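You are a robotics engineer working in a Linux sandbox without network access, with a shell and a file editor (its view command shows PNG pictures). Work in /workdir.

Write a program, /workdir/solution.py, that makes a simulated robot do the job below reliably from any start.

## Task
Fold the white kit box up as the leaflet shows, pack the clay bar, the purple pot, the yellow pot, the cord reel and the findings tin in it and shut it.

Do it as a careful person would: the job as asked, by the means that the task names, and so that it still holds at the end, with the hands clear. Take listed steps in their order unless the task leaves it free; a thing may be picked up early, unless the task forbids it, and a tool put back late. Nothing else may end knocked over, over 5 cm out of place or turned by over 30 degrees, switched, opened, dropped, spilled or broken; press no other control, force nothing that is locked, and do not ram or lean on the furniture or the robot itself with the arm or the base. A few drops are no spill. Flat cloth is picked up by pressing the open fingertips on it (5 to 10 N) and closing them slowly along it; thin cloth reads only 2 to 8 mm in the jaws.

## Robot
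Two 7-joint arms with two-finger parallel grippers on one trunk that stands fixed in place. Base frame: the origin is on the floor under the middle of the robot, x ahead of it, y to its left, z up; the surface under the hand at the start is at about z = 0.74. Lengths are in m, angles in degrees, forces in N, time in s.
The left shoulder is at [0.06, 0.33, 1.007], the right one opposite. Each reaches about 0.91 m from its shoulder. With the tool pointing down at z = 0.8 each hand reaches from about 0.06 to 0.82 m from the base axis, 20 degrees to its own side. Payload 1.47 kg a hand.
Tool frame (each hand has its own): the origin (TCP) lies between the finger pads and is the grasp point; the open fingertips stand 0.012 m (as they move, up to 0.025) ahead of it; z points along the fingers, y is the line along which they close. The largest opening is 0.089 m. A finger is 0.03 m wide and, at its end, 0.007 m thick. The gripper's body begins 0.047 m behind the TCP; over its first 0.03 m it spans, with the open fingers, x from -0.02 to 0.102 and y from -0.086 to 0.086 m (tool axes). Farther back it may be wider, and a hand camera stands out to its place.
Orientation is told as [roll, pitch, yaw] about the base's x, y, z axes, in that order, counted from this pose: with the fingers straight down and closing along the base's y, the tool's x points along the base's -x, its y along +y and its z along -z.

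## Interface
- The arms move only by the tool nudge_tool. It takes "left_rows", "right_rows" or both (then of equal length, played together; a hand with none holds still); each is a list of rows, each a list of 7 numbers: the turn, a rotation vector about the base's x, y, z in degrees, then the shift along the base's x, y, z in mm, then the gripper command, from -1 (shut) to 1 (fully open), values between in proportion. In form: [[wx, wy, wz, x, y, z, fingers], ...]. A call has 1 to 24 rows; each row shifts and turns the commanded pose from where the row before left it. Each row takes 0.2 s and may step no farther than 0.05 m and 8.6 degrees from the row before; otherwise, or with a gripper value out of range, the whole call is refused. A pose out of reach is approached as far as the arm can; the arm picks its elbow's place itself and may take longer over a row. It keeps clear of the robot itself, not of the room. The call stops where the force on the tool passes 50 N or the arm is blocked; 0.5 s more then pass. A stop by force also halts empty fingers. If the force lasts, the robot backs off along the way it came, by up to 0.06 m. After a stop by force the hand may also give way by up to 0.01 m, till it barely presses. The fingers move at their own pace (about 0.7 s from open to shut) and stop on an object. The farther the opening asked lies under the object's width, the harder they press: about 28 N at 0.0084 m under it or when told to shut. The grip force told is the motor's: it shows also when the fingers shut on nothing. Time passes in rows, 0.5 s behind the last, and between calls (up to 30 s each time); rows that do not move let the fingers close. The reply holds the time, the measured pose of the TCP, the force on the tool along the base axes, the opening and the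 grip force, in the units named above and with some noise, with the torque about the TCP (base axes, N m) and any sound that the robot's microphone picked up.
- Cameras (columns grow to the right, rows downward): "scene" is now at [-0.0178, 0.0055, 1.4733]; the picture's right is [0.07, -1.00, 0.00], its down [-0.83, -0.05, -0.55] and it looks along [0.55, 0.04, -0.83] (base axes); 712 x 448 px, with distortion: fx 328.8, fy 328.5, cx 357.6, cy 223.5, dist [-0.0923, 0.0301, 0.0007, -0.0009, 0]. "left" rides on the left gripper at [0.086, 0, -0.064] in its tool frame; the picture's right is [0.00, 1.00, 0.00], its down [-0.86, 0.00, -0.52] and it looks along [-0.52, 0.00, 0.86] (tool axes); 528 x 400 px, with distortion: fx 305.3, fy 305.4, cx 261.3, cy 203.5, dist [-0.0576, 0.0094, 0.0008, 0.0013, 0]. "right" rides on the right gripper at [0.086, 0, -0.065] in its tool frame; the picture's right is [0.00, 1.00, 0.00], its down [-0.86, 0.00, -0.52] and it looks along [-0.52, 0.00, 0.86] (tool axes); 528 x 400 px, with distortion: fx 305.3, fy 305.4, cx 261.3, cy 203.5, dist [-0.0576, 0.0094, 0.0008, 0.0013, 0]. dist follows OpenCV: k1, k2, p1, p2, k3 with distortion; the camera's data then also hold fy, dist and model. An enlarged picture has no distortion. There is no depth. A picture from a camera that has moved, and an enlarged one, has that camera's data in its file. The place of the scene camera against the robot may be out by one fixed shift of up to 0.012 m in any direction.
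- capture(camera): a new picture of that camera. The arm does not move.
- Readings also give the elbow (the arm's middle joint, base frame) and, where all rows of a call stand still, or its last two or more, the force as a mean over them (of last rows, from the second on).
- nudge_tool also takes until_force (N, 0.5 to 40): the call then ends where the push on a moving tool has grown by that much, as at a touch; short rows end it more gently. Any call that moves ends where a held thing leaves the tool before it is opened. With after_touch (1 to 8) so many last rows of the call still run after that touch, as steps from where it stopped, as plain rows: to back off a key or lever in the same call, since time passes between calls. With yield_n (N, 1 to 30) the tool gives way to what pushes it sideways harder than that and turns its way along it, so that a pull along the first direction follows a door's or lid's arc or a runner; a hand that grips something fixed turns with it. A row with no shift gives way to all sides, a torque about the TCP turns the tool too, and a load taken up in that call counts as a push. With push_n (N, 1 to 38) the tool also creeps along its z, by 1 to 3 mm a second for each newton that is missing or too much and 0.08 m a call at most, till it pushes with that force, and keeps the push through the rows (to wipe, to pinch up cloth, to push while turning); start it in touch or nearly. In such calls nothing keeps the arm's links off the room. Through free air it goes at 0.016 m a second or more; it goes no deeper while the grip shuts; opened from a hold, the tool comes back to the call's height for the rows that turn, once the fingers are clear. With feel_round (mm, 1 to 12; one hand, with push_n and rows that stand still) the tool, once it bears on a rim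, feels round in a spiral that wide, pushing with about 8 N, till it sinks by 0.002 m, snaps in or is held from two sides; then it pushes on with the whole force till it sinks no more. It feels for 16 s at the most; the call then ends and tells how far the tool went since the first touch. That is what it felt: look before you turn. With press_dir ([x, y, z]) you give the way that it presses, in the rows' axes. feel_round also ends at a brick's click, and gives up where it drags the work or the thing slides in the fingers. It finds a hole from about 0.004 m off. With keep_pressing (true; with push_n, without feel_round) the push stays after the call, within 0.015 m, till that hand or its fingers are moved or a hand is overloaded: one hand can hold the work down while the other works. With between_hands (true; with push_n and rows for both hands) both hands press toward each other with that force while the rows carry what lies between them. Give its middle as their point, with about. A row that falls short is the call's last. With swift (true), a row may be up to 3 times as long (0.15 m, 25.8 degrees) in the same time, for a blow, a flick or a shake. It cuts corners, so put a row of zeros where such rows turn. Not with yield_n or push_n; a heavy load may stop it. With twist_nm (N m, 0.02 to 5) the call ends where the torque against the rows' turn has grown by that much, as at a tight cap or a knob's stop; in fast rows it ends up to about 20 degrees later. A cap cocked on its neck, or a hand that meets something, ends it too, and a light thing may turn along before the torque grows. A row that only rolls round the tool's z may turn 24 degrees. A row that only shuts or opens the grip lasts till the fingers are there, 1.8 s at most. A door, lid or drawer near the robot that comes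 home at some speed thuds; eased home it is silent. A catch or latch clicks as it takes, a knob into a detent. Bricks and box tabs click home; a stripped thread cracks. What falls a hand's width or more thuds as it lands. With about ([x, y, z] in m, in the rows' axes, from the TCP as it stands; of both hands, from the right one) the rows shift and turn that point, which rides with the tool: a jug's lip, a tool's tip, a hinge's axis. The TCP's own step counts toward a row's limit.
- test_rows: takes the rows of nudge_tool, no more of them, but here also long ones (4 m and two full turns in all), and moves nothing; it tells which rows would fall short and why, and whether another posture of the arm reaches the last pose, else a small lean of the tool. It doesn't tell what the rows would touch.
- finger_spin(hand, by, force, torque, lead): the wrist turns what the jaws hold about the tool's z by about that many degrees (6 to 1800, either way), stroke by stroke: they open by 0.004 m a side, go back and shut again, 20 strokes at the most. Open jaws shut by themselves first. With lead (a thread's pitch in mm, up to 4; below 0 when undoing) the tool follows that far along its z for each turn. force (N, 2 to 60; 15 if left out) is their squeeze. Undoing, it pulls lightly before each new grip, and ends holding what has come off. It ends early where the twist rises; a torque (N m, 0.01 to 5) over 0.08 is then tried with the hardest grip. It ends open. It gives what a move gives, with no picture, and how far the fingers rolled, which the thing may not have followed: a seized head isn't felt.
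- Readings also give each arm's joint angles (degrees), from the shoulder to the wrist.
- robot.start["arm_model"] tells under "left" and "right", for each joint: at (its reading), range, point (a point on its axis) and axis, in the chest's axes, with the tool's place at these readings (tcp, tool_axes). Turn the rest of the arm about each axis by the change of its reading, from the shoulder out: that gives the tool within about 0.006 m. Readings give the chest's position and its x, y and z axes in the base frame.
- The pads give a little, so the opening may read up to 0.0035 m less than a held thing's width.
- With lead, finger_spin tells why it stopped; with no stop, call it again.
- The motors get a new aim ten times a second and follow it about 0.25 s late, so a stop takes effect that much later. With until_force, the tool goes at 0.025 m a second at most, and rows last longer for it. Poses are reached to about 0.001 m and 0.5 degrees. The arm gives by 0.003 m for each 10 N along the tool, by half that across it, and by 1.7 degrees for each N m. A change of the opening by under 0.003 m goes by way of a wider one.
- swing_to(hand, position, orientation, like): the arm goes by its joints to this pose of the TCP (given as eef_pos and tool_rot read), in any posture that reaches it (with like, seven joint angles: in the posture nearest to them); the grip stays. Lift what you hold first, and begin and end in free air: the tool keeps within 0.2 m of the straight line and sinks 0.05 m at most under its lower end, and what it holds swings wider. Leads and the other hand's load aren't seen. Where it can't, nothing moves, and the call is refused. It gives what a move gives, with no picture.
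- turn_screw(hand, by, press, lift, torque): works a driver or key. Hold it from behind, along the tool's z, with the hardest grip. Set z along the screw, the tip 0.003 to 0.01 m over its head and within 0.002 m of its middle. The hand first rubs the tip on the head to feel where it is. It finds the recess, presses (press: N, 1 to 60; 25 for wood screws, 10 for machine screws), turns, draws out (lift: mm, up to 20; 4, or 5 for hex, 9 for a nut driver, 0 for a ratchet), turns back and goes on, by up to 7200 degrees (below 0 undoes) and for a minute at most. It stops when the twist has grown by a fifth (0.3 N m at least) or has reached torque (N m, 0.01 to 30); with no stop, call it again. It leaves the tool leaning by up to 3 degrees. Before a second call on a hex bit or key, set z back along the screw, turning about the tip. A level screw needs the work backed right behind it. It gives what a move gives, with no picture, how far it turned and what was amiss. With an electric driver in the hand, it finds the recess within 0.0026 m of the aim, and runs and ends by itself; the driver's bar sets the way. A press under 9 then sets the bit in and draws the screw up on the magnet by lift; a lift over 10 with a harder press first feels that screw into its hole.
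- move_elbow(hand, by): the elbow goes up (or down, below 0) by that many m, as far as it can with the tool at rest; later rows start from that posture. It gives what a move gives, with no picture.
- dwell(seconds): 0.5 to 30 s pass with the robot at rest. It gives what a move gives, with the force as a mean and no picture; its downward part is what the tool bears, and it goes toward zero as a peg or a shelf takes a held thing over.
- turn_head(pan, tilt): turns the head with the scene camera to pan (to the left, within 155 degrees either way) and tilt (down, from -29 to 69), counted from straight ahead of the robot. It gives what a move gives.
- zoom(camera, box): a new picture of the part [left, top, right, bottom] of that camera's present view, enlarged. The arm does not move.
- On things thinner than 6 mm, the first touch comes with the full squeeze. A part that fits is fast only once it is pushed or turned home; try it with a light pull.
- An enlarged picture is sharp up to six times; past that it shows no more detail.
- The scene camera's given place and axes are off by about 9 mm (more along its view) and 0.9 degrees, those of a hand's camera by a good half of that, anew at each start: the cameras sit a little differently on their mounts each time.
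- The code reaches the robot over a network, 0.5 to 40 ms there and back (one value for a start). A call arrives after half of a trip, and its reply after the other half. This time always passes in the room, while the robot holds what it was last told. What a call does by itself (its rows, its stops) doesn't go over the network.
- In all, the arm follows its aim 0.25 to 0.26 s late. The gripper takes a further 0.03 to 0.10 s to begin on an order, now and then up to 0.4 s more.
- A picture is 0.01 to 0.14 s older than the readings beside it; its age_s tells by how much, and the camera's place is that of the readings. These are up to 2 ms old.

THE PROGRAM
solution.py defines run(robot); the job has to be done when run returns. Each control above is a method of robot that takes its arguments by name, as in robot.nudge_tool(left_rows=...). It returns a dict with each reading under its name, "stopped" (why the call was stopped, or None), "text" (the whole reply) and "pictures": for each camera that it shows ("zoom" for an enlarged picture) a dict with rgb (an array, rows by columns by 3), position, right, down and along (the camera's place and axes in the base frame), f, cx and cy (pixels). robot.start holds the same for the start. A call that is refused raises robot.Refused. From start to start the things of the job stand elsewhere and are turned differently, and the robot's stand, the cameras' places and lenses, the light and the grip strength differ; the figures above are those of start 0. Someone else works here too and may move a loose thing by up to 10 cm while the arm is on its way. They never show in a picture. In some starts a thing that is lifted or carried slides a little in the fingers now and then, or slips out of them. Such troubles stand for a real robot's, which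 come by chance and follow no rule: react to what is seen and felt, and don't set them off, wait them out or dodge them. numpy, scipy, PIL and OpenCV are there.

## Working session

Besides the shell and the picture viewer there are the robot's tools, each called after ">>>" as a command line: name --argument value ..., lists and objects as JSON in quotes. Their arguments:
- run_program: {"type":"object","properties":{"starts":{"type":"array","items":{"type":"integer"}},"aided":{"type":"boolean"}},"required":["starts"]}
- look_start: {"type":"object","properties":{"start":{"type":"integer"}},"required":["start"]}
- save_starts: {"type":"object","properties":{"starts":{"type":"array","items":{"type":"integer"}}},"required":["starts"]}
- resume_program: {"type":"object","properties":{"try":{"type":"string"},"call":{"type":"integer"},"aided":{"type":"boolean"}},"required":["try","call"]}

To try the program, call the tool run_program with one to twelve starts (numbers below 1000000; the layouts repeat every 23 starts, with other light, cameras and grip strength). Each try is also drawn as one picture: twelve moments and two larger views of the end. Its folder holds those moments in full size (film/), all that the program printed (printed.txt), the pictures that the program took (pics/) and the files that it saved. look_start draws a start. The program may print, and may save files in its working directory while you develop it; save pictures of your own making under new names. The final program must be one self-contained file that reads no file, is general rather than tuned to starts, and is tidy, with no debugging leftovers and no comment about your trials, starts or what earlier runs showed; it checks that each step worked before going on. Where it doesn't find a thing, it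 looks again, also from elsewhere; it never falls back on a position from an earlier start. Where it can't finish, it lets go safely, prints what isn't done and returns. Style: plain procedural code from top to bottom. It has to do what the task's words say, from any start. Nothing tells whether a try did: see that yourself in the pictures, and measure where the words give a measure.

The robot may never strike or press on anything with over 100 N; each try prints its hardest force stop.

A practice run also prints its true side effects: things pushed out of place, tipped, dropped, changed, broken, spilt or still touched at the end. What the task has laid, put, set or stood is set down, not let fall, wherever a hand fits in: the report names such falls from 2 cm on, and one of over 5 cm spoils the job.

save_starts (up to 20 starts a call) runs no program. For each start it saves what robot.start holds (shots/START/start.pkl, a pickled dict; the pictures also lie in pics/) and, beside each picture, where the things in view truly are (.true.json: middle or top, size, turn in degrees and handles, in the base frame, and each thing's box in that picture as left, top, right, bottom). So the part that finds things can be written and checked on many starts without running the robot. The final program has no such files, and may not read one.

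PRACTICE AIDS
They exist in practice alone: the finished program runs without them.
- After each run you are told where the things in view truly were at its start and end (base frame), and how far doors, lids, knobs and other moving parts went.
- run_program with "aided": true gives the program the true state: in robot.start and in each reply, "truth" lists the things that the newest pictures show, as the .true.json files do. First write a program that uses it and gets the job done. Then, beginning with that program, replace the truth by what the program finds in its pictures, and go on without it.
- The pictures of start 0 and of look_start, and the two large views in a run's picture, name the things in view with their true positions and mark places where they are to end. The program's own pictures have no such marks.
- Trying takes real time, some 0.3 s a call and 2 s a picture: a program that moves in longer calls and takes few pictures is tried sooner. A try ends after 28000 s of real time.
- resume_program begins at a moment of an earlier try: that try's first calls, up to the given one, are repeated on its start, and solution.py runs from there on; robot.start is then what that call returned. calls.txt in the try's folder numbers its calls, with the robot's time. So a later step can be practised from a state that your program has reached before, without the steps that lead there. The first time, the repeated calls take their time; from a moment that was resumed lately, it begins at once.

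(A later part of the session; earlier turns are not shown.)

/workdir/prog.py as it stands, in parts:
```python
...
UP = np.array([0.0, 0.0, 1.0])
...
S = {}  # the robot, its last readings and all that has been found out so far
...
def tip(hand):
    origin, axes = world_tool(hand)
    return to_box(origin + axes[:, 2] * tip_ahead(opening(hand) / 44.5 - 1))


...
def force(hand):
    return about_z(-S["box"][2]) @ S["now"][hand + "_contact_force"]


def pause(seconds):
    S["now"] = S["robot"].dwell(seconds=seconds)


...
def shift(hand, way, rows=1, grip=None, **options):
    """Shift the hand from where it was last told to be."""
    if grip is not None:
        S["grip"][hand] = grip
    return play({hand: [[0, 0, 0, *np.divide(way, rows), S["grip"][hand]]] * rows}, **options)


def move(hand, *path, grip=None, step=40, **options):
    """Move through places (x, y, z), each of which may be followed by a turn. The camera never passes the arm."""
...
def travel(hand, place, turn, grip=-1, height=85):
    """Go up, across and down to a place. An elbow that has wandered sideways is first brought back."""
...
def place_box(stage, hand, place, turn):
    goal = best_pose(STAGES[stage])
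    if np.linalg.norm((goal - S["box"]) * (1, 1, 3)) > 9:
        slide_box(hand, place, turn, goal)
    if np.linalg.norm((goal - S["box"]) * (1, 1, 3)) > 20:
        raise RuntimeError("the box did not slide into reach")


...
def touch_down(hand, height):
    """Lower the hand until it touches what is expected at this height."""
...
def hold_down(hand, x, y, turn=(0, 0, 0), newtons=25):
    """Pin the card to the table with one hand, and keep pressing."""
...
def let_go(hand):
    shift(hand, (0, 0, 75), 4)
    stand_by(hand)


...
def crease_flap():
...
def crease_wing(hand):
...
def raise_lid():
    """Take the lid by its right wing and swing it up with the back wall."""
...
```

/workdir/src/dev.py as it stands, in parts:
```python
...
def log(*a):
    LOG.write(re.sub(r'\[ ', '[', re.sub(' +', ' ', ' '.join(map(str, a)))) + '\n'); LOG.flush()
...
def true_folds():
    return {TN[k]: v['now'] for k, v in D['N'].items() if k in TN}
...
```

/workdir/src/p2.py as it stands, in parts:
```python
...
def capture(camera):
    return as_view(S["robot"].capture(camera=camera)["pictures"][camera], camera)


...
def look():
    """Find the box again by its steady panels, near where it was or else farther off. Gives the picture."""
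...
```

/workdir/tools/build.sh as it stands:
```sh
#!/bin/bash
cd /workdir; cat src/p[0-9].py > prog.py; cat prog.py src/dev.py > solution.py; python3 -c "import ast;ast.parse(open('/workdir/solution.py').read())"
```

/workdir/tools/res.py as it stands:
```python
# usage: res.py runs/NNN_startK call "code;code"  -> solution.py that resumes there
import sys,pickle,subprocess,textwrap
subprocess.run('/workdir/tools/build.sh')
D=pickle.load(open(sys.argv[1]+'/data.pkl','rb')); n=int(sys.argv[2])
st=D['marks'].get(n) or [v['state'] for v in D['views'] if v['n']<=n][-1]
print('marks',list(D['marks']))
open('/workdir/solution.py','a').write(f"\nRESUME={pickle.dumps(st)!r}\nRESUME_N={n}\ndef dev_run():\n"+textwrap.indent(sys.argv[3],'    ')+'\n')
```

```bash
cd /workdir; ls runs/032_start1; for n in 028 029 030 031 032 033 035; do echo "== $n"; [ $n -lt 031 ] && sed -n '/^def run/,$p' runs/${n}_start1/solution.py | cut -c1-250;  cat runs/${n}_start1/log.txt | cut -c1-170 | tail -22; done
```

```text
calls.txt
film
film.png
log.txt
pics
printed.txt
solution.py
== 028
def run(robot):
    init(robot); snap()
    go('right',((-175,0,90),),((-120,-40,120),(0,-25,-10)))
    clamp(0.35); clamp(0.1)
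    rel('left',(0,0,0),8,push_n=14,keep_pressing=True,press_dir=[0,0,-1],tag='press'); frame()
    go('right',((-175,-20,100),(90,0,-15)))
    roll()
[228] ears: L[70.7 -0.1 5. ] f[-4.7 3.8 15. ] w51 
[230] press: L[70.9 -0.1 5. ] f[-2.6 1.6 12.6] w50 
[234] f-170,58: R[-169.8 -20.7 62.4] f[0.3 -0.6 0.4] 
[237] f-140,58: R[-140.4 -20.5 61.3] f[0.1 -0.4 0. ] LF89 FW43 WT23 IW10 box[1 -1 1] y-92 t0
[239] f-120,68: R[-120.8 -20. 72.4] f[-0.7 -0. 1.3] FW55 
[240] f-100,74: R[-99.4 -19.9 77.4] f[-1.5 -0.4 0.3] FW69 WT25 
[241] f-80,76: R[-79.6 -19.9 79.4] f[-1.9 -0.9 0.5] FW82 box[1 -1 3] y-92 t1
[242] f-66,74: R[-66.8 -20.8 78.6] f[-2.1 0.3 0.7] LF96 RF97 FW90 
[243] f-58,68: R[-58.2 -20.4 72.9] f[-2.8 -2.2 1.7] LF110 RF108 FW96 WT30 IW12 box[1 -1 1] y-92 t0
[244] f-53,61: R[-51.5 -19.8 67.4] f[-1.7 -0.9 5.1] RS70 LF120 FW98 WT40 IW16 
[245] f-51,54: R[-47.3 -19.8 63.4] f[-0.6 -2.7 12.8] LF131 FW100 WT46 
[246] f-51,46: R[-46.4 -19.6 61.8] f[-1.3 -8.3 32.5] LF134 WT48 
MARK top 246.2
[248] open: R[-76.2 -18.1 34.6] f[0.5 1.7 6.8] w49 RS74 LF113 FW70 WT78 IW17 
[249] f-70,38: R[-71.4 -21.6 41.3] f[-0.8 0.7 4.3] w48 LF114 FW78 WT73 IW14 
[250] f-70,28: R[-69.1 -19.8 34.8] f[0.7 -0.7 5.6] w48 
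[251] f-70,18: R[-68.1 -18.8 26.9] f[1. 0.7 12.9] w49 RS75 IW16 
[252] g-0.3: R[-69.9 -18.8 26.7] f[4.3 0.9 15.5] w49 LS75 WT70 IW19 
[253] g-0.6: R[-70.9 -19. 26.4] f[5.7 3.7 17.1] w49 LF113 FW77 IW20 
[254] g-0.8: R[-71.8 -18.9 26.4] f[7. 7.1 19.3] w49 IW22 
[256] g-1: R[-72.4 -19.3 25.8] f[7.6 10.8 20.5] w48 FW76 IW23 
[257] out: R[-81.9 -30.8 65.1] f[-1.3 -0.4 0.9] w37 RS74 LF89 LB76 FW72 WT56 IW13 box[-1 -7 1] y-91 t0 STOP stopped in row 5 (right hand): the held thing left the tool; t
== 029
def run(robot):
    init(robot); snap()
    clamp()
    rel('left',(0,0,0),8,push_n=18,keep_pressing=True,press_dir=[0,0,-1],tag='press'); frame()
    roll()
[214] ears: L[77.4 -2.5 29.7] f[0.9 0.8 10.9] w74 
[215] ears: L[75.5 -2.9 22.7] f[-0.1 -1.3 7.5] w74 RB88 
[216] ears: L[76.7 -3.7 18.3] f[-0.2 -1.4 8.8] w75 LB85 RB87 
[217] ears: L[76.6 -4.5 14.7] f[-0.7 -0.8 9.5] w75 
[218] ears: L[77.8 -4.8 12.5] f[0.3 -0.6 12.5] w77 LB84 RB86 
[219] ears: L[79.9 -5.2 11.6] f[-1.7 1.5 19.8] w77 BW2 box[0 0 4] y-93 t2
[221] press: L[79.8 -5.1 11.7] f[-0.2 -0.8 18.6] w76 
[224] up: R[-79.6 -20.9 76.9] f[-2.3 0.3 0.4] RF89 FW84 WT25 IW10 
[226] f-66,72: R[-68.3 -20.3 75.8] f[-4.3 -1.2 1.9] LF90 FW90 WT29 
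[227] f-56,66: R[-55.4 -17.8 71.6] f[-4. 0.5 3. ] WT46 IW17 BW1 
[228] f-50,58: R[-47.9 -18.9 62.4] f[-2.2 1.5 3.1] LB82 WT63 BW0 box[0 0 1] y-93 t0
[228] f-47,50: R[-46.9 -19. 57. ] f[-3.5 0.9 6.9] WT69 IW24 
[230] f-43,43: R[-41.7 -20.7 48.7] f[-1.5 1.8 7.9] WT70 IW40 
[230] f-41,36: R[-39.8 -22.1 37.5] f[1.3 1.1 4.4] WT76 IW52 
[231] f-43,29: R[-41.9 -21.8 33.6] f[1.6 -0.9 3.9] WT80 IW56 
[232] f-44,22: R[-43.4 -19.3 25.9] f[2.9 -0.4 5.6] WT87 IW60 
[233] f-46,15: R[-45.2 -19.3 19. ] f[4. 0.5 4.2] FW89 WT97 
[234] f-49,14: R[-45.8 -19.4 18.4] f[6.5 2. 3.8] IW61 
[235] f-52,14: R[-47.8 -21.4 18.7] f[13. -1.4 4.6] LB80 RB84 box[-2 -1 1] y-92 t0
[236] f-54,14: R[-51.4 -22.7 18.7] f[15.6 -3.3 3. ] LB77 RB83 box[-6 -2 1] y-91 t0
[237] f-56,14: R[-54.2 -20.7 18.5] f[17.1 -6.5 4.8] box[-8 0 1] y-92 t0
[238] f-58,14: R[-72. -16.7 12.6] f[2.5 0.6 0.6] LS90 RS89 LB51 RB70 FW88 WT91 IW52 box[-40 3 1] y-94 t0 STOP stopped in row 1 (left hand): the held thing left the tool; 
== 030
def run(robot):
    init(robot); snap()
    clamp(); roll(); pinch()
[212] ears: L[76. -1.6 34.1] f[0.2 0. 4.7] w73 LS89 RS89 RF86 LB85 RB87 FW34 WT18 IW8 box[0 0 1] y-93 t0
[213] press: L[76.1 -2.2 30.8] f[-0.2 0.9 8.1] w73 LS92 RS92 LF89 
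[217] up: R[-80.1 -20.5 77.1] f[-1.3 0. 1.5] RF89 RB88 FW82 WT26 IW11 
[221] roll: R[-39.2 -18.6 26. ] f[3.3 1. 4.7] LB88 RB92 FW89 WT85 IW66 box[5 -1 1] y-92 t0
[228] wait: R[-40.4 -18.8 24.1] f[1.8 0.6 3.9] WT89 
[231] rel: R[-53.4 -20.7 90.5] f[0.3 -0.8 0.4] FW50 WT51 IW37 
[233] wait: 
MARK rolled 233.2
[235] open: R[-68.6 -20. 95.2] f[0.9 0. 0.2] w55 
[237] f-68,55: R[-70.4 -19.2 59.7] f[-5.5 -0.8 6.8] w56 FW42 WT78 IW44 
[238] f-68,45: R[-67.7 -19.7 49.8] f[-2.7 1.4 4.1] w57 LB94 RB100 FW44 IW43 box[12 -1 1] y-91 t0
[239] f-69,38: R[-69.2 -18.2 42.5] f[-2.9 2.4 4.9] w58 FW45 
[240] f-70,31: R[-68.4 -18.7 39.3] f[-1.1 4.4 7.7] w59 RB101 
[241] f-71,25: R[-69.6 -20.2 28.9] f[1.2 5. 8.2] w59 LB90 RB99 WT76 IW45 box[9 -5 1] y-89 t0
[242] f-72,20: R[-71.9 -21.2 25. ] f[-0.7 4.5 9.6] w59 LB89 FW44 
[243] f-73,14: R[-74.7 -23. 16.2] f[-1.6 -2.1 2.9] w59 LB88 RB98 box[8 -7 1] y-88 t0 STOP stopped in row 2 (right hand): the held thing left the tool; the commanded pose 
== 031
[222] up: L[67.8 -0.9 68.3] f[1. 0.4 0.9] w74 LS88 RS88 LF89 RF89 LB78 RB85 FW88 WT82 IW59 box[-14 1 1] y-92 t0
[224] : L[68. -0.9 59.8] f[-0.2 0.6 0.2] R[-49.3 -17.5 21.6] f[1.5 -0.5 2.8] 
[228] touch: L[50.7 15.7 7.2] f[-0.6 -0. 1. ] IW57 box[-16 0 1] y-92 t0 STOP touch
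[230] press: L[53.1 14. 6.2] f[-13.8 8.3 35.3] IW58 box[-14 0 1] y-93 t0
[230] : L[66.9 15.4 6.2] f[-13.9 8.1 35.3] R[-35. -17.9 22.1] f[2.6 0. 1.2] 
[231] push: R[-37.9 -17.9 22.8] f[3.1 0.3 0.4] IW60 
[232] push: R[-40.1 -18. 23.4] f[3.7 -0.6 1.7] IW63 
[233] push: R[-42.3 -18.2 24.7] f[4.8 1.1 1.2] IW65 
[234] push: R[-43.4 -18. 25.4] f[7.4 0.3 0.1] IW66 
[235] push: R[-46.4 -18.1 25.8] f[7.3 -0.4 0.2] IW72 
[236] push: R[-49.1 -17.9 26. ] f[8.3 0.7 -1.2] IW78 
[236] push: R[-50.9 -18.3 27. ] f[10.2 0.9 -3. ] FW89 IW83 
[237] push: R[-51. -18.4 27.3] f[14.5 0.4 -4.1] IW84 
[238] push: R[-51. -18. 28.2] f[17.2 0.6 -4. ] WT81 IW86 
[239] off: R[-43. -16.9 27.7] f[0.4 0.4 0.9] FW88 WT76 IW69 
[240] off: R[-43.9 -17.6 97.6] f[0.4 -0.4 -0.4] LS73 RS74 RF86 FW50 WT47 IW46 
== 032
[222] up: L[68. -0.9 68.8] f[1.1 0.3 0.9] w74 RS88 LF89 RF89 LB79 RB86 FW88 WT82 IW59 box[-14 1 1] y-92 t0
[228] touch: L[51.8 15.4 7. ] f[-0.3 0.6 0.7] IW57 STOP touch
[231] press: L[53.5 13.9 6. ] f[-13.2 8.2 34.5] 
[231] : L[67.5 14.5 6. ] f[-13.2 8.1 34.5] R[-34.8 -17.5 22.3] f[3.8 -0.2 0.9] 
[232] lower: R[-35.3 -16.6 16.1] f[0.8 -0.1 3.8] IW64 
[232] push: R[-36.7 -16.8 15.1] f[3.2 1. 0.4] WT83 IW66 box[1 -1 1] y-93 t0
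[233] push: R[-39.9 -17.7 13.8] f[4.2 0.2 -0.3] IW71 
[234] push: R[-42.3 -17.9 14. ] f[5.3 -1. -0.8] WT84 IW75 
[235] push: R[-45.3 -17.7 14. ] f[5. -0.5 -1.6] FW89 IW80 
[236] push: R[-46. -17.6 15. ] f[7.5 -0.6 -1.8] IW81 
[237] push: R[-45.9 -17.8 17. ] f[11.6 1.6 -2. ] WT83 IW83 BW1 box[1 -1 3] y-93 t1
[238] push: R[-47.3 -17.8 16.7] f[13.4 -0. -2.7] WT79 IW89 
[239] push: R[-48.9 -17.7 16.7] f[15.3 -0.8 -2.9] WT75 IW95 
[240] push: R[-51.2 -17.1 17.5] f[17.1 1.3 -4. ] WT71 IW103 
[241] push: R[-53.6 -16.3 18.1] f[20.3 2.9 -5.2] IW105 
[242] push: R[-55.3 -16.2 17.8] f[20.8 2. -6.4] FW90 IW106 box[-1 -1 3] y-94 t1
[242] push: R[-56.9 -16.8 18.4] f[21.8 2.8 -5.8] WT70 IW108 
[244] push: R[-58.7 -17.4 17.9] f[25. 4.3 -8. ] IW110 box[-3 -2 2] y-94 t0
[244] push: R[-60.3 -17.6 17.6] f[27. 4.3 -9.1] 
[246] off: R[-56.6 -15.8 15.8] f[3.3 1.2 -1.2] LS88 IW105 BW0 
[247] off: R[-57.8 -14.9 84.9] f[0. 0. 0.9] LS75 RS75 LF86 RF86 FW51 WT45 IW61 
== 033
[242] s: L[66.8 15.2 6. ] f[-15.3 3.9 34.9] R[-53.7 -17.4 17.9] f[21.2 4.3 -5.2] LS88 RS88 LF90 RF90 LB79 RB86 FW90 WT70 IW106 BW1 box[0 0 3] y-94 t1
[243] down: R[-54.7 -17.1 15.9] f[19.5 4. -5.9] IW107 
[244] down: R[-55. -17.2 15.5] f[19. 2.6 -1. ] BW0 box[-1 0 1] y-94 t0
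[244] down: R[-55.1 -17.1 15.5] f[16.3 1. 4.6] 
[245] down: R[-55.1 -17.1 15.5] f[19.1 -0.4 6.7] 
[246] down: R[-55.1 -17.1 15.5] f[17.2 -1. 11.5] 
[247] down: R[-55.2 -17.1 15.5] f[18.4 -2.3 15.1] 
[248] off: R[-50. -17.4 7.9] f[2.2 0.5 9. ] 
[250] off: R[-52.4 -18.7 72.8] f[-0.3 0.2 -0.1] 
== 035
[244] s: L[66.7 14.8 6.2] f[-19.2 1.6 36.4] R[-55.4 -18.5 17.8] f[28. 5.9 -7.9] LS88 RS88 LF90 RF90 LB79 RB86 FW90 WT69 IW110 box[0 0 2] y-95 t0
[245] down: R[-56.4 -18.4 16.5] f[25.9 5. -6.7] 
[89.9, 69.4, 110.2]
[246] down: R[-56.4 -18.4 16.5] f[26.6 3.9 -2.9] 
[89.9, 69.4, 110.1]
[247] down: R[-56.5 -18.4 16.5] f[26.3 2.9 1. ] 
[89.9, 69.6, 110.0]
[248] down: R[-56.6 -18.4 16.4] f[27.7 2.5 2.9] 
[89.8, 70.0, 109.6]
[249] down: R[-56.6 -18.3 16.3] f[26.7 0.4 7.5] WT71 IW108 
[89.8, 71.2, 108.5]
[250] down: R[-56.7 -18.2 16.1] f[27.3 -0.8 9.8] WT73 IW107 
[89.7, 72.9, 106.9]
[251] down: R[-56.7 -18. 16.2] f[26.1 -0.8 14.2] WT75 IW105 
[89.7, 75.1, 104.9]
[252] down: R[-56.9 -18. 15.7] f[26. -4.7 19.4] WT79 IW102 
[89.5, 78.6, 101.5]
[253] off: R[-56.9 -17.7 14.3] f[4.2 -1.1 12.1] WT80 IW100 | heard: click, click
[255] off: R[-58.4 -17.6 77.1] f[0.2 -0.9 0.5] 
[260] wait: box[2 0 1] y-95 t0
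```

```bash
cd /workdir; cat > /tmp/c.py <<'E'
def st(tag=''):
    T=true_folds(); log('   ',tag,[round(T.get(k,-1)) for k in ('front','rim','inner')])
travel("right", (-185, -20, 62), (90, 0, -15), height=130)
travel("left", (74, 0, 58), (0, 0, 0), grip=0.6, height=90)
shift("left", (0, 0, -30), 15, until_force=9)
shift("left", (0, 0, 0), 5, push_n=9, keep_pressing=True, press_dir=-UP)
move("right", *[(x, -20, z) for x, z in ((-140, 62), (-120, 72), (-100, 78), (-80, 78), (-66, 76))], step=8)
for x,z in ((-52,70),(-38,62),(-28,53),(-26,43),(-29,33),(-34,25),(-39,20),(-43,18)):
    move("right",(x,-20,z),step=8)
pause(6)
shift("left", (0, 0, 45), 3)
hold_down("left", 50, 15, (0, 15, 0), 35)
for _ in range(14):
    shift("right", (-3, 0, 0.3), 2)
    if force("right")[0] > 19: break
for _ in range(10):
    if S["clicks"] == 0 and force("right")[2] < 26:
        shift("right", (0, 0, -2), 2, push_n=28, press_dir=(-1, 0, 0))
shift("right", (20, 0, 8), 3)
shift("right", (0, 0, 70), 3)
E
python3 tools/res.py runs/050_start1 163 "$(cat /tmp/c.py)"; sed -n '160,166p' runs/050_start1/calls.txt | cut -c1-100
```

```text
marks [36, 47, 66, 76, 95, 119, 142, 163]
160 318.9 s nudge_tool
161 321.6 s nudge_tool
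162 325.3 s nudge_tool
163 325.3 s zoom
164 330.0 s nudge_tool
165 332.9 s nudge_tool
166 336.4 s nudge_tool
```

>>> resume_program --try "050_start1" --call 163 --aided true

```text
start 1: the program ran to its end; ended at 391 s after 42 calls; force stops 0; side effects: kit box back is still touched; picture: runs/051_start1/film.png
truly, at the start (base frame, m): white kit box middle [0.452, 0.022, 0.741], turned -93.0 degrees; clay bar middle [0.616, -0.189, 0.751], turned 156.0 degrees; white kit box inside top [0.453, 0.022, 0.743], turned -93.0 degrees; purple pot middle [0.814, -0.069, 0.752], turned 102.0 degrees; yellow pot middle [0.819, -0.151, 0.752], turned -52.0 degrees; cord reel middle [0.519, -0.214, 0.752], turned 44.0 degrees; findings tin middle [0.431, -0.196, 0.75], turned 174.0 degrees; white kit box left side middle [0.457, 0.136, 0.741], turned to 0.0 degrees (shut 90.0, open 0.0); white kit box left front ear middle [0.355, 0.141, 0.741], turned to -0.0 degrees (shut 90.0, open 0.0); white kit box left back ear middle [0.558, 0.13, 0.741], turned to 0.0 degrees (shut 90.0, open 0.0); white kit box front wall middle [0.35, 0.027, 0.741], turned to -0.0 degrees (shut 90.0, open 0.0); white kit box back wall middle [0.553, 0.017, 0.741], turned to -0.0 degrees (shut 90.0, open 0.0); white kit box wall top middle [0.323, 0.029, 0.741], turned to -0.0 degrees (shut 90.0, open 0.0); white kit box inner wall middle [0.295, 0.03, 0.741], turned to 0.0 degrees (shut 90.0, open 0.0); white kit box right side middle [0.446, -0.091, 0.741], turned to 0.0 degrees (shut 90.0, open 0.0); leaflet middle [0.61, -0.359, 0.873], turned -180.0 degrees
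truly, at the end (base frame, m): white kit box middle [0.442, 0.021, 0.741], turned -96.0 degrees; clay bar middle [0.616, -0.189, 0.751], turned 156.0 degrees; white kit box inside top [0.444, 0.021, 0.743], turned -96.0 degrees; purple pot middle [0.814, -0.069, 0.752], turned 102.0 degrees; yellow pot middle [0.819, -0.151, 0.752], turned -52.0 degrees; cord reel middle [0.519, -0.214, 0.752], turned 44.0 degrees; findings tin middle [0.431, -0.196, 0.75], turned 174.0 degrees; white kit box back wall middle [0.543, 0.01, 0.741], turned to 0.1 degrees (shut 90.0, open 0.0); white kit box left back ear middle [0.529, 0.08, 0.771], turned to 76.2 degrees (shut 90.0, open 0.0); white kit box inner wall middle [0.359, 0.03, 0.795], turned to 59.2 degrees (shut 90.0, open 0.0); white kit box right front ear middle [0.36, -0.037, 0.772], turned to 85.9 degrees (shut 90.0, open 0.0); white kit box wall top middle [0.336, 0.032, 0.783], turned to 48.7 degrees (shut 90.0, open 0.0); white kit box right back ear middle [0.514, -0.055, 0.771], turned to 77.2 degrees (shut 90.0, open 0.0); white kit box front wall middle [0.35, 0.03, 0.761], turned to 50.8 degrees (shut 90.0, open 0.0); white kit box right side middle [0.432, -0.073, 0.766], turned to 77.7 degrees (shut 90.0, open 0.0); white kit box left side middle [0.452, 0.114, 0.766], turned to 78.3 degrees (shut 90.0, open 0.0)
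truly, parts that move: white kit box left side turns from 90 (shut) to 0 (open) degrees: 0 at the start, 0 to 125.1 on the way, 78.3 at the end; white kit box left front ear turns from 90 (shut) to 0 (open) degrees: -0 at the start, -0 to 157.8 on the way, 89.6 at the end; white kit box left back ear turns from 90 (shut) to 0 (open) degrees: 0 at the start, 0 to 162.3 on the way, 76.2 at the end; white kit box front wall turns from 90 (shut) to 0 (open) degrees: -0 at the start, -0.1 to 90.5 on the way, 50.8 at the end; white kit box back wall turns from 90 (shut) to 0 (open) degrees: -0 at the start, -0 to 1.5 on the way, 0.1 at the end; white kit box wall top turns from 90 (shut) to 0 (open) degrees: -0 at the start, -0 to 91.8 on the way, 48.7 at the end; white kit box inner wall turns from 90 (shut) to 0 (open) degrees: 0 at the start, 0 to 108.2 on the way, 59.2 at the end; white kit box right side turns from 90 (shut) to 0 (open) degrees: 0 at the start, 0 to 126.1 on the way, 77.7 at the end
```

```bash
cd /workdir; cat > tools/lg.sh <<'E'
#!/bin/bash
cd /workdir; d=${2:-$(ls -d runs/* | tail -1)}; grep -v '^ *File\|\^\^\|^ *r = g(\|else: _run' $d/log.txt | sed -e 's/| stops so far.*//' -e 's/run\///g;s/dev_//' | cut -c1-${W:-190} | tail -${1:-60}
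E
chmod +x tools/lg.sh; tools/lg.sh
```

```text
164 [333] travel/move: R[-186.2 -16.4 60.7] f[0.7 0.3 -0.3] IW6 WT17 FW39 RF88 LF84 LS74 RS74 LB87 RB86 off[1 0 0 0] 
165 [336] travel/move: L[76.2 2.1 57.7] f[0.3 0.1 0.3] w71 
166 [339] shift: L[77.4 2.2 33.1] f[1.5 0.5 4.8] w74 LB84 RB83 LS90 RS91 
167 [341] shift: L[77.7 2. 31.4] f[1.4 -0.2 7.8] w74 
168 [345] move: R[-67.3 -18.9 77.9] f[-2.9 0.3 1.3] IW9 WT27 FW90 LF90 
169 [346] move: R[-51.8 -20.3 70. ] f[-6.2 -0.6 3.6] IW15 WT42 LB90 RB90 RF90 off[7 1 2 0] 
170 [348] move: R[-37.4 -20.1 63. ] f[-1.6 -0.3 2.3] WT64 
171 [349] move: R[-27.7 -20.1 55.2] f[-3.6 -0.3 6. ] IW26 WT69 
172 [350] move: R[-24.5 -19.9 42.4] f[-0.6 -0. 4.7] IW44 
173 [351] move: R[-27.5 -20.1 34. ] f[0.3 0.4 5.7] IW58 
174 [352] move: R[-32.9 -20.5 24.8] f[2.8 0.5 4.8] IW65 WT81 
175 [353] move: R[-38.1 -20.5 20. ] f[4.9 -2.2 4.2] IW68 WT92 
176 [354] move: R[-41.5 -18.8 18.9] f[3.8 -0.7 5.7] RB88 off[5 0 1 0] 
177 [360] pause: L[77.5 2. 30.4] f[-0. 0.3 8.4] w74 R[-41.7 -18.7 18.7] f[4.8 -0.6 5.7] LB88 
178 [361] shift: L[75.2 2.9 68.5] f[0.3 0.8 -0.6] w71 IW58 WT84 FW87 LB76 RB77 off[-17 1 0 0] 
179 [362] hold_down/travel/move: L[73.5 1.7 84.3] f[0.7 0.3 -0.1] w71 
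180 [364] hold_down/travel/move: L[52.9 17.6 16.6] f[-0.7 -0.4 0.2] RS88 off[-20 1 0 0] 
181 [366] hold_down/touch_down/shift: L[51.7 16.2 6.9] f[-0.1 0.1 -0.3] WT82 STOP touch
182 [368] hold_down/shift: L[54. 14.5 6.1] f[-13.1 7.3 35.4] off[-18 0 0 0] 
183 [369] shift: R[-53.1 -17.2 15. ] f[2.4 0.1 1. ] IW63 off[-20 2 0 0] 
184 [370] shift: R[-55.2 -17.1 14.6] f[3.7 -1.1 -0.2] IW66 
185 [371] shift: R[-57.9 -17. 15.2] f[3.5 -0.4 0.1] IW68 
186 [372] shift: R[-60.3 -17.2 16. ] f[4.6 -0.2 -0.9] IW71 
187 [373] shift: R[-63.1 -17.2 14.9] f[4.4 0.4 0.1] IW75 
188 [374] shift: R[-66.2 -17.6 15.6] f[4.6 -0.5 -0.6] IW79 
189 [375] shift: R[-67.5 -17.7 16.6] f[6.5 -0.1 -1.6] IW82 WT83 
190 [376] shift: R[-67.6 -17.7 16.7] f[11.4 -1.5 -1.9] 
191 [377] shift: R[-67.5 -17.6 18.1] f[15.3 -1.5 -3.8] 
192 [378] shift: R[-69.3 -17.2 19. ] f[17.8 0.6 -4.1] IW91 WT78 
193 [378] shift: R[-71.5 -16.5 19.5] f[19.6 1.5 -3.8] IW97 WT74 
194 [380] shift: R[-75.1 -16.2 18.3] f[21.5 3.2 -3.5] IW105 WT70 FW90 off[-22 2 -1 1] 
195 [380] shift: R[-78.2 -16.6 16.3] f[23.8 2.1 -4.5] IW108 
196 [381] shift: R[-78.6 -16.5 16.2] f[25.6 2.6 -2.9] 
197 [382] shift: R[-78.9 -16.5 16. ] f[26.1 1.2 1.8] off[-24 1 -2 0] 
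198 [383] shift: R[-79.1 -16.4 16.1] f[26. 2.3 4.9] 
199 [384] shift: R[-79.3 -16.4 16. ] f[25.7 1.1 8.4] 
200 [385] shift: R[-79.4 -16.4 16. ] f[26.4 0.7 12.1] 
201 [386] shift: R[-79.4 -16.3 16. ] f[26.7 -1.4 15.6] 
202 [387] shift: R[-79.6 -16.3 16. ] f[28.2 -2.9 19.7] 
203 [388] shift: R[-79.7 -16.2 16. ] f[27. -4.7 23.4] 
204 [389] shift: R[-79.2 -15.6 13. ] f[3.8 -2. 13.3] 
205 [391] shift: R[-83.3 -17.9 74. ] f[0. -0.7 -0.9] IW59 RF86 WT49 FW51 RS78 LS78 off[-26 1 -3 0] 
END real 62 elbow -297.8
```

```bash
cd /workdir; cat > /tmp/c.py <<'E'
travel("right", (-185, -20, 62), (90, 0, -15), height=130)
travel("left", (74, 0, 58), (0, 0, 0), grip=0.6, height=90)
shift("left", (0, 0, -30), 15, until_force=9)
shift("left", (0, 0, 0), 5, push_n=9, keep_pressing=True, press_dir=-UP)
move("right", *[(x, -20, z) for x, z in ((-140, 62), (-120, 72), (-100, 78), (-80, 78), (-66, 76),(-52,70),(-38,62),(-28,53),(-25,43))], step=8)
for x,z in ((-28,35),(-36,31),(-44,30)):
    move("right",(x,-20,z),step=8)
pause(6)
shift("left", (0, 0, 45), 3)
hold_down("left", 88, 0, (0, 0, 0), 35)
x=tip('right')[0]
move("right",(x+3,-10,18,90,9,-8),step=8)
move("right",(x+3,0,7,90,18,0),step=8)
for _ in range(16):
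    shift("right", (-3, 0, 0.3), 2)
    if force("right")[0] > 24 or S["clicks"]: break
for _ in range(6):
    if S["clicks"] == 0 and force("right")[2] < 20:
        shift("right", (0, 0, -2), 2, push_n=24, press_dir=(-1, 0, 0))
shift("right", (20, 0, 8), 3)
shift("right", (0, 0, 70), 3)
E
python3 tools/res.py runs/050_start1 163 "$(cat /tmp/c.py)"
```

```text
marks [36, 47, 66, 76, 95, 119, 142, 163]
```

>>> resume_program --try "050_start1" --call 163 --aided true

```text
start 1: the program ran to its end; ended at 368 s after 17 calls; force stops 0; side effects: kit box inner is still touched; kit box back is still touched; picture: runs/052_start1/film.png
truly, at the start (base frame, m): white kit box middle [0.452, 0.022, 0.741], turned -93.0 degrees; clay bar middle [0.616, -0.189, 0.751], turned 156.0 degrees; white kit box inside top [0.453, 0.022, 0.743], turned -93.0 degrees; purple pot middle [0.814, -0.069, 0.752], turned 102.0 degrees; yellow pot middle [0.819, -0.151, 0.752], turned -52.0 degrees; cord reel middle [0.519, -0.214, 0.752], turned 44.0 degrees; findings tin middle [0.431, -0.196, 0.75], turned 174.0 degrees; white kit box left side middle [0.457, 0.136, 0.741], turned to 0.0 degrees (shut 90.0, open 0.0); white kit box left front ear middle [0.355, 0.141, 0.741], turned to -0.0 degrees (shut 90.0, open 0.0); white kit box left back ear middle [0.558, 0.13, 0.741], turned to 0.0 degrees (shut 90.0, open 0.0); white kit box front wall middle [0.35, 0.027, 0.741], turned to -0.0 degrees (shut 90.0, open 0.0); white kit box back wall middle [0.553, 0.017, 0.741], turned to -0.0 degrees (shut 90.0, open 0.0); white kit box wall top middle [0.323, 0.029, 0.741], turned to -0.0 degrees (shut 90.0, open 0.0); white kit box inner wall middle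 [0.295, 0.03, 0.741], turned to 0.0 degrees (shut 90.0, open 0.0); white kit box right side middle [0.446, -0.091, 0.741], turned to 0.0 degrees (shut 90.0, open 0.0); leaflet middle [0.61, -0.359, 0.873], turned -180.0 degrees
truly, at the end (base frame, m): white kit box middle [0.459, 0.021, 0.741], turned -93.0 degrees; clay bar middle [0.616, -0.189, 0.751], turned 156.0 degrees; white kit box inside top [0.461, 0.021, 0.743], turned -93.0 degrees; purple pot middle [0.814, -0.069, 0.752], turned 102.0 degrees; yellow pot middle [0.819, -0.151, 0.752], turned -52.0 degrees; cord reel middle [0.519, -0.214, 0.752], turned 44.0 degrees; findings tin middle [0.431, -0.196, 0.75], turned 174.0 degrees; white kit box back wall middle [0.56, 0.016, 0.741], turned to 0.1 degrees (shut 90.0, open 0.0); white kit box inner wall middle [0.402, 0.024, 0.773], turned to 71.5 degrees (shut 90.0, open 0.0); white kit box wall top middle [0.384, 0.025, 0.792], turned to 73.6 degrees (shut 90.0, open 0.0); white kit box front wall middle [0.382, 0.025, 0.766], turned to 87.6 degrees (shut 90.0, open 0.0); white kit box right front ear middle [0.383, -0.036, 0.767], turned to 89.4 degrees (shut 90.0, open 0.0); white kit box right back ear middle [0.533, -0.045, 0.767], turned to 82.6 degrees (shut 90.0, open 0.0); white kit box left back ear middle [0.54, 0.08, 0.767], turned to 80.6 degrees (shut 90.0, open 0.0); white kit box right side middle [0.455, -0.069, 0.766], turned to 87.6 degrees (shut 90.0, open 0.0); white kit box left front ear middle [0.389, 0.085, 0.767], turned to 89.4 degrees (shut 90.0, open 0.0)
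truly, parts that move: white kit box left side turns from 90 (shut) to 0 (open) degrees: 0 at the start, 0 to 92 on the way, 92 at the end; white kit box left front ear turns from 90 (shut) to 0 (open) degrees: -0 at the start, -0 to 90 on the way, 89.4 at the end; white kit box left back ear turns from 90 (shut) to 0 (open) degrees: 0 at the start, 0 to 89.2 on the way, 80.6 at the end; white kit box front wall turns from 90 (shut) to 0 (open) degrees: -0 at the start, -0 to 90.5 on the way, 87.6 at the end; white kit box back wall turns from 90 (shut) to 0 (open) degrees: -0 at the start, -0 to 0.1 on the way, 0.1 at the end; white kit box wall top turns from 90 (shut) to 0 (open) degrees: -0 at the start, -0 to 76.3 on the way, 73.6 at the end; white kit box inner wall turns from 90 (shut) to 0 (open) degrees: 0 at the start, 0 to 71.6 on the way, 71.5 at the end; white kit box right side turns from 90 (shut) to 0 (open) degrees: 0 at the start, 0 to 92 on the way, 87.6 at the end
```

```bash
cd /workdir; tools/lg.sh
```

```text
164 [333] travel/move: R[-185.7 -16.6 60.6] f[0.7 0.4 -0.1] IW6 WT17 FW39 RF88 LF84 LS74 RS74 LB87 RB86 off[1 0 0 0] 
165 [336] travel/move: L[75.7 2. 57.6] f[0.2 0.1 0.3] w71 
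166 [339] shift: L[77.2 2.2 34. ] f[1.6 0.5 4.9] w74 LB84 RB84 LS90 RS90 
167 [341] shift: L[78.2 1.7 31.1] f[1.4 -0.1 7.7] w74 LS92 RS92 
168 [346] move: R[-53.7 -19.7 72.3] f[-4.1 -0.5 2.7] IW14 WT39 LB88 RB89 FW90 RF90 LF90 off[6 0 1 0] 
169 [348] move: R[-24.3 -19.2 48.5] f[-1.7 0.3 6. ] IW36 WT69 
170 [349] move: R[-26.3 -20.1 35.9] f[0.5 0.3 5.7] IW56 
171 [350] move: R[-35.1 -20.7 29.4] f[2.5 0.1 2.1] IW70 
172 [351] move: R[-43.1 -20.8 30.2] f[5.3 -1.3 2.4] WT76 FW87 RB85 LB85 off[3 0 1 0] 
173 [358] pause: L[77.8 0.8 29.6] f[-0.6 -0.1 7.8] w73 R[-43.8 -20.6 30.1] f[4.2 -0.7 3.2] 
174 [359] shift: L[75.4 2.9 66.6] f[-0. 0.2 0.3] w70 IW67 RS89 LB81 RB83 off[-5 1 1 0] 
175 [359] hold_down/travel/move: L[74.4 2.8 84.3] f[-0.6 0.1 -0.7] w70 
176 [361] hold_down/travel/move: L[88.5 0.3 15.8] f[-0.1 -0. -0.3] WT74 off[-8 1 1 0] 
177 [364] hold_down/touch_down/shift: L[89.1 -0.2 3.3] f[0.5 0.5 0.6] STOP touch
178 [366] hold_down/shift: L[91.7 -1.7 2.6] f[-14.2 8.4 34.5] 
179 [367] move: R[-48. -11. 18.9] f[1.9 -1.2 1.1] IW72 off[-9 1 0 0] 
180 [368] move: R[-47.8 -11. 18.9] f[1.5 -0.6 1.7] | right hand out of reach, approached as far as the arm can: row 1 (row 1: the arm would meet the other arm; short by 0.005 m and 4.0 degre
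Traceback (most recent call last):
RuntimeError: a place was out of reach

END real 40 elbow -296.8
```

```bash
cd /workdir; cat > /tmp/c.py <<'E'
travel("right", (-185, -20, 62), (90, 0, -15), height=130)
travel("left", (74, 0, 58), (0, 0, 0), grip=0.6, height=90)
shift("left", (0, 0, -30), 15, until_force=9)
shift("left", (0, 0, 0), 5, push_n=9, keep_pressing=True, press_dir=-UP)
move("right", *[(x, -20, z) for x, z in ((-140, 62), (-120, 72), (-100, 78), (-80, 78), (-66, 76),(-52,70),(-38,62),(-28,53),(-25,43),(-28,35),(-36,31),(-44,30))], step=8)
pause(6)
shift("left", (0, 0, 45), 3)
hold_down("left", 98, 45, (0, 0, 18), 35)
x=tip('right')[0]
move("right",(x+12,-15,26,0,4,-5),step=8)
move("right",(x+14,-15,8),step=8)
for _ in range(16):
    shift("right", (-3, 0, 0.2), 2)
    if force("right")[0] > 22 or S["clicks"]: break
for _ in range(4):
    if S["clicks"] == 0 and force("right")[2] < 15:
        shift("right", (0, 0, -2), 2, push_n=22, press_dir=(-1, 0, 0))
shift("right", (20, 0, 8), 3)
shift("right", (0, 0, 70), 3)
travel("right", (-73, 0, 64), (0, 0, 0))
touch_down("right", 53)
shift("right", (0, 0, 0), 8, push_n=30, press_dir=-UP)
let_go("right")
let_go("left")
S["folds"].update({"front": 90, "rim": 87, "inner": 93, "left side": 89, "right side": 89})
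S["steady"] |= {"left side", "right side"}
look()
place_box("lid", "right", (-73, 0, 25), (90, 0, 0))
crease_flap()
for hand in ("right", "left"):
    crease_wing(hand)
raise_lid()
E
python3 tools/res.py runs/050_start1 163 "$(cat /tmp/c.py)"
```

```text
marks [36, 47, 66, 76, 95, 119, 142, 163]
```

>>> resume_program --try "050_start1" --call 163 --aided true

```text
start 1: the program ran to its end; ended at 393 s after 37 calls; force stops 0; side effects: kit box inner is still touched; kit box back is still touched; picture: runs/053_start1/film.png
truly, at the start (base frame, m): white kit box middle [0.452, 0.022, 0.741], turned -93.0 degrees; clay bar middle [0.616, -0.189, 0.751], turned 156.0 degrees; white kit box inside top [0.453, 0.022, 0.743], turned -93.0 degrees; purple pot middle [0.814, -0.069, 0.752], turned 102.0 degrees; yellow pot middle [0.819, -0.151, 0.752], turned -52.0 degrees; cord reel middle [0.519, -0.214, 0.752], turned 44.0 degrees; findings tin middle [0.431, -0.196, 0.75], turned 174.0 degrees; white kit box left side middle [0.457, 0.136, 0.741], turned to 0.0 degrees (shut 90.0, open 0.0); white kit box left front ear middle [0.355, 0.141, 0.741], turned to -0.0 degrees (shut 90.0, open 0.0); white kit box left back ear middle [0.558, 0.13, 0.741], turned to 0.0 degrees (shut 90.0, open 0.0); white kit box front wall middle [0.35, 0.027, 0.741], turned to -0.0 degrees (shut 90.0, open 0.0); white kit box back wall middle [0.553, 0.017, 0.741], turned to -0.0 degrees (shut 90.0, open 0.0); white kit box wall top middle [0.323, 0.029, 0.741], turned to -0.0 degrees (shut 90.0, open 0.0); white kit box inner wall middle [0.295, 0.03, 0.741], turned to 0.0 degrees (shut 90.0, open 0.0); white kit box right side middle [0.446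, -0.091, 0.741], turned to 0.0 degrees (shut 90.0, open 0.0); leaflet middle [0.61, -0.359, 0.873], turned -180.0 degrees
truly, at the end (base frame, m): white kit box middle [0.462, 0.022, 0.741], turned -95.0 degrees; clay bar middle [0.616, -0.189, 0.751], turned 156.0 degrees; white kit box inside top [0.464, 0.022, 0.743], turned -95.0 degrees; purple pot middle [0.814, -0.069, 0.752], turned 102.0 degrees; cord reel middle [0.519, -0.214, 0.752], turned 44.0 degrees; findings tin middle [0.431, -0.196, 0.75], turned 174.0 degrees; white kit box left back ear middle [0.543, 0.083, 0.772], turned to 86.9 degrees (shut 90.0, open 0.0); white kit box inner wall middle [0.379, 0.029, 0.796], turned to 62.7 degrees (shut 90.0, open 0.0); white kit box back wall middle [0.563, 0.013, 0.741], turned to 0.1 degrees (shut 90.0, open 0.0); white kit box wall top middle [0.356, 0.032, 0.784], turned to 43.6 degrees (shut 90.0, open 0.0); white kit box front wall middle [0.371, 0.03, 0.761], turned to 52.0 degrees (shut 90.0, open 0.0); white kit box right front ear middle [0.382, -0.038, 0.773], turned to 87.4 degrees (shut 90.0, open 0.0); white kit box left front ear middle [0.393, 0.095, 0.772], turned to 85.6 degrees (shut 90.0, open 0.0); white kit box lid middle [0.659, 0.004, 0.742], turned to 0.6 degrees (shut 90.0, open 0.0); white kit box left side middle [0.471, 0.116, 0.765], turned to 76.3 degrees (shut 90.0, open 0.0); white kit box left lid wing middle [0.671, 0.106, 0.742], turned to 0.2 degrees (shut 90.0, open 0.0)
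truly, parts that move: white kit box left side turns from 90 (shut) to 0 (open) degrees: 0 at the start, 0 to 92 on the way, 76.3 at the end; white kit box left front ear turns from 90 (shut) to 0 (open) degrees: -0 at the start, -0 to 90 on the way, 85.6 at the end; white kit box left back ear turns from 90 (shut) to 0 (open) degrees: 0 at the start, 0 to 88.7 on the way, 86.9 at the end; white kit box front wall turns from 90 (shut) to 0 (open) degrees: -0 at the start, -0 to 90.5 on the way, 52 at the end; white kit box back wall turns from 90 (shut) to 0 (open) degrees: -0 at the start, -0 to 3.2 on the way, 0.1 at the end; white kit box wall top turns from 90 (shut) to 0 (open) degrees: -0 at the start, -0 to 81.4 on the way, 43.6 at the end; white kit box inner wall turns from 90 (shut) to 0 (open) degrees: 0 at the start, 0 to 110.5 on the way, 62.7 at the end; white kit box right side turns from 90 (shut) to 0 (open) degrees: 0 at the start, 0 to 92 on the way, 88.2 at the end
```

```bash
cd /workdir; W=150 tools/lg.sh 150 | tail -n +5
```

```text
168 [347] move: R[-53.8 -19.4 71.8] f[-4.2 -0.8 2.2] IW14 WT40 LB89 RB89 FW90 RF90 LF90 off[6 -1 1 0] 
169 [350] move: R[-38.2 -20. 34.1] f[2.6 0.3 2.3] IW62 WT74 LB86 RB86 off[3 -1 1 0] 
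170 [356] pause: L[77.9 1.3 30.5] f[0.2 -0.2 7.9] w74 R[-39.4 -19.8 33.5] f[4. -0.4 0.9] FW88 
171 [358] shift: L[75. 2.8 68. ] f[0.8 0.6 0.1] w71 WT77 FW86 RS89 off[1 -1 1 0] 
172 [359] hold_down/travel/move: L[74.2 2.6 83.6] f[-0.9 0.6 0.9] w71 IW60 
173 [361] hold_down/travel/move: L[97.1 46.2 16.5] f[-0.1 -0.5 0.3] LS89 off[0 -1 1 0] 
174 [364] hold_down/touch_down/shift: L[99. 45. 4.4] f[-0.4 0.3 1.2] IW57 STOP touch
175 [366] hold_down/shift: L[100.3 44.2 2.9] f[-15. 5.8 35.1] 
176 [369] move: R[-30.8 -15.5 25.8] f[1.4 -1.1 2.5] IW61 
177 [370] move: R[-28.7 -14.9 7.2] f[1.6 -0.5 1.5] IW64 WT81 
178 [371] shift: R[-30.1 -14.6 7.6] f[4.7 1.2 -0.1] IW66 
179 [372] shift: R[-33.2 -14.7 7.3] f[4.7 0.8 0.6] IW71 FW88 off[-1 0 0 2] 
180 [373] shift: R[-34.9 -14.8 8.4] f[5.6 1.1 1. ] IW74 BW3 
181 [374] shift: R[-37.4 -15.3 9.1] f[6.3 -0.1 0. ] IW78 
182 [375] shift: R[-40.1 -15.3 9.1] f[6.2 0.1 0.2] IW82 
183 [376] shift: R[-43.8 -14.9 8.8] f[7.2 0.2 -1.1] IW88 WT79 
184 [376] shift: R[-44.9 -15.1 9.3] f[8.3 1. 0. ] IW91 WT78 
185 [377] shift: R[-47.3 -15. 10.2] f[9.9 0.5 -1.1] IW98 WT74 
186 [378] shift: R[-49.3 -15. 10.3] f[9.2 -0.4 0.2] IW103 WT71 
187 [379] shift: R[-53.1 -14.5 10.1] f[9.3 0.7 -1.6] IW109 FW90 
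188 [380] shift: R[-54.1 -14.4 9.7] f[14.4 2.8 -4.4] 
189 [381] shift: R[-54.7 -13.9 10.3] f[19.4 4.4 -7.1] 
190 [382] shift: R[-56.1 -13.5 10.5] f[21.3 5.3 -7. ] off[-3 1 -1 3] 
191 [383] shift: R[-57.3 -13.2 11.3] f[26.6 7. -7.9] 
192 [384] shift: R[-57.8 -13.4 9.8] f[21.2 5.4 -6.7] 
193 [385] shift: R[-58. -13.3 8.6] f[20.3 4.7 0.5] 
194 [386] shift: R[-58.3 -13.1 7.3] f[21.5 4. -0.6] 
195 [387] shift: R[-58.3 -13.2 6.1] f[19.9 2.6 0.6] off[-4 0 -1 1] 
196 [388] shift: R[-51.3 -14. 11.7] f[2.8 -0.6 0.7] IW103 WT68 BW1 
197 [389] shift: R[-52.5 -14.3 80.6] f[-0.1 -0.4 0.6] IW62 WT44 RF85 FW51 LS76 off[-5 2 -2 0] 
198 [390] travel: R[-53.4 -14.2 81. ] f[-0.4 1.1 0.3] 
199 [392] travel/move: R[-72.3 0.1 65.8] f[0.3 -1.4 4. ] LF86 
200 [393] touch_down/shift: R[-72.8 0.1 66. ] f[-0.9 0.2 -0.2] RF87 STOP touch
Traceback (most recent call last):
RuntimeError: the fingers came down on something else

END real 64 elbow -296.8
```

```bash
cd /workdir; cat > /tmp/c.py <<'E'
def st():
    T=true_folds(); log('     ',[T.get(k) for k in ('front','rim','inner','left front ear','right front ear','left side','right side')])
travel("right", (-185, -20, 62), (90, 0, -15), height=130)
travel("left", (74, 0, 58), (0, 0, 0), grip=0.6, height=90)
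shift("left", (0, 0, -30), 15, until_force=9)
shift("left", (0, 0, 0), 5, push_n=9, keep_pressing=True, press_dir=-UP)
move("right", *[(x, -20, z) for x, z in ((-140, 62), (-120, 72), (-100, 78), (-80, 78), (-66, 76),(-52,70),(-38,62),(-28,53),(-25,43),(-28,35),(-36,31),(-44,30))], step=8)
pause(6)
shift("left", (0, 0, 45), 3)
hold_down("left", 55, 50, (0, 12, 18), 35)
x=tip('right')[0]
move("right",(x+10,-15,26,0,3,-5),step=8)
move("right",(x+12,-15,13),step=8)
for _ in range(16):
    shift("right", (-3, 0, 0), 2)
    if force("right")[0] > 20 or S["clicks"]: break
st()
for _ in range(8):
    if S["clicks"] == 0 and tip("right")[2] > 6:
        shift("right", (0, 0, -2), 2, push_n=26, press_dir=(-1, 0, 0)); st()
shift("right", (20, 0, 8), 3); st()
capture('right')
E
python3 tools/res.py runs/050_start1 163 "$(cat /tmp/c.py)"
```

```text
marks [36, 47, 66, 76, 95, 119, 142, 163]
```

>>> resume_program --try "050_start1" --call 163 --aided true

```text
start 1: the program ran to its end; ended at 361 s after 11 calls; force stops 0; side effects: kit box inner is still touched; kit box left back ear is still touched; picture: runs/054_start1/film.png
truly, at the start (base frame, m): white kit box middle [0.452, 0.022, 0.741], turned -93.0 degrees; clay bar middle [0.616, -0.189, 0.751], turned 156.0 degrees; white kit box inside top [0.453, 0.022, 0.743], turned -93.0 degrees; purple pot middle [0.814, -0.069, 0.752], turned 102.0 degrees; yellow pot middle [0.819, -0.151, 0.752], turned -52.0 degrees; cord reel middle [0.519, -0.214, 0.752], turned 44.0 degrees; findings tin middle [0.431, -0.196, 0.75], turned 174.0 degrees; white kit box left side middle [0.457, 0.136, 0.741], turned to 0.0 degrees (shut 90.0, open 0.0); white kit box left front ear middle [0.355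, 0.141, 0.741], turned to -0.0 degrees (shut 90.0, open 0.0); white kit box left back ear middle [0.558, 0.13, 0.741], turned to 0.0 degrees (shut 90.0, open 0.0); white kit box front wall middle [0.35, 0.027, 0.741], turned to -0.0 degrees (shut 90.0, open 0.0); white kit box back wall middle [0.553, 0.017, 0.741], turned to -0.0 degrees (shut 90.0, open 0.0); white kit box wall top middle [0.323, 0.029, 0.741], turned to -0.0 degrees (shut 90.0, open 0.0); white kit box inner wall middle [0.295, 0.03, 0.741], turned to 0.0 degrees (shut 90.0, open 0.0); white kit box right side middle [0.446, -0.091, 0.741], turned to 0.0 degrees (shut 90.0, open 0.0); leaflet middle [0.61, -0.359, 0.873], turned -180.0 degrees
truly, at the end (base frame, m): white kit box middle [0.467, 0.021, 0.741], turned -92.0 degrees; clay bar middle [0.616, -0.189, 0.751], turned 156.0 degrees; white kit box inside top [0.468, 0.021, 0.743], turned -92.0 degrees; purple pot middle [0.814, -0.069, 0.752], turned 102.0 degrees; yellow pot middle [0.819, -0.151, 0.752], turned -52.0 degrees; cord reel middle [0.519, -0.214, 0.752], turned 44.0 degrees; findings tin middle [0.431, -0.196, 0.75], turned 174.0 degrees; white kit box left back ear middle [0.548, 0.081, 0.767], turned to 76.6 degrees (shut 90.0, open 0.0); white kit box inner wall middle [0.411, 0.023, 0.776], turned to 58.0 degrees (shut 90.0, open 0.0); white kit box wall top middle [0.39, 0.023, 0.791], turned to 77.6 degrees (shut 90.0, open 0.0); white kit box front wall middle [0.388, 0.023, 0.766], turned to 86.3 degrees (shut 90.0, open 0.0); white kit box right front ear middle [0.391, -0.037, 0.767], turned to 89.3 degrees (shut 90.0, open 0.0); white kit box left side middle [0.469, 0.11, 0.766], turned to 88.7 degrees (shut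 90.0, open 0.0); white kit box back wall middle [0.568, 0.018, 0.742], turned to 0.0 degrees (shut 90.0, open 0.0); white kit box right side middle [0.464, -0.069, 0.766], turned to 88.7 degrees (shut 90.0, open 0.0); white kit box left front ear middle [0.395, 0.083, 0.767], turned to 89.3 degrees (shut 90.0, open 0.0)
truly, parts that move: white kit box left side turns from 90 (shut) to 0 (open) degrees: 0 at the start, 0 to 92 on the way, 88.7 at the end; white kit box left front ear turns from 90 (shut) to 0 (open) degrees: -0 at the start, -0 to 90 on the way, 89.3 at the end; white kit box left back ear turns from 90 (shut) to 0 (open) degrees: 0 at the start, 0 to 88.4 on the way, 76.6 at the end; white kit box front wall turns from 90 (shut) to 0 (open) degrees: -0 at the start, -0 to 90.5 on the way, 86.3 at the end; white kit box back wall turns from 90 (shut) to 0 (open) degrees: -0 at the start, -0 to 0.2 on the way, 0 at the end; white kit box wall top turns from 90 (shut) to 0 (open) degrees: -0 at the start, -0 to 77.6 on the way, 77.6 at the end; white kit box inner wall turns from 90 (shut) to 0 (open) degrees: 0 at the start, 0 to 63.5 on the way, 58 at the end; white kit box right side turns from 90 (shut) to 0 (open) degrees: 0 at the start, 0 to 92 on the way, 88.7 at the end
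```

```bash
cd /workdir; W=150 tools/lg.sh 150 | tail -n +9
```

```text
172 [358] hold_down/travel/move: L[74.2 3.1 84.7] f[-0.9 -0.1 0. ] w70 
173 [360] hold_down/travel/move: L[55. 50.6 17.3] f[-0.6 -0.7 1.9] LB76 LS89 off[1 0 1 0] 
174 [361] hold_down/touch_down/shift: L[54.5 51.5 17.4] f[-1.1 -0.3 0.2] IW58 STOP touch
Traceback (most recent call last):
RuntimeError: the fingers came down on something else

END real 27 elbow -296.8
```

```bash
cd /workdir; sed -i 's/hold_down("left", 55, 50, (0, 12, 18), 35)/hold_down("left", 98, 45, (0, 0, 18), 35)/' /tmp/c.py; python3 tools/res.py runs/050_start1 163 "$(cat /tmp/c.py)"
```

```text
marks [36, 47, 66, 76, 95, 119, 142, 163]
```

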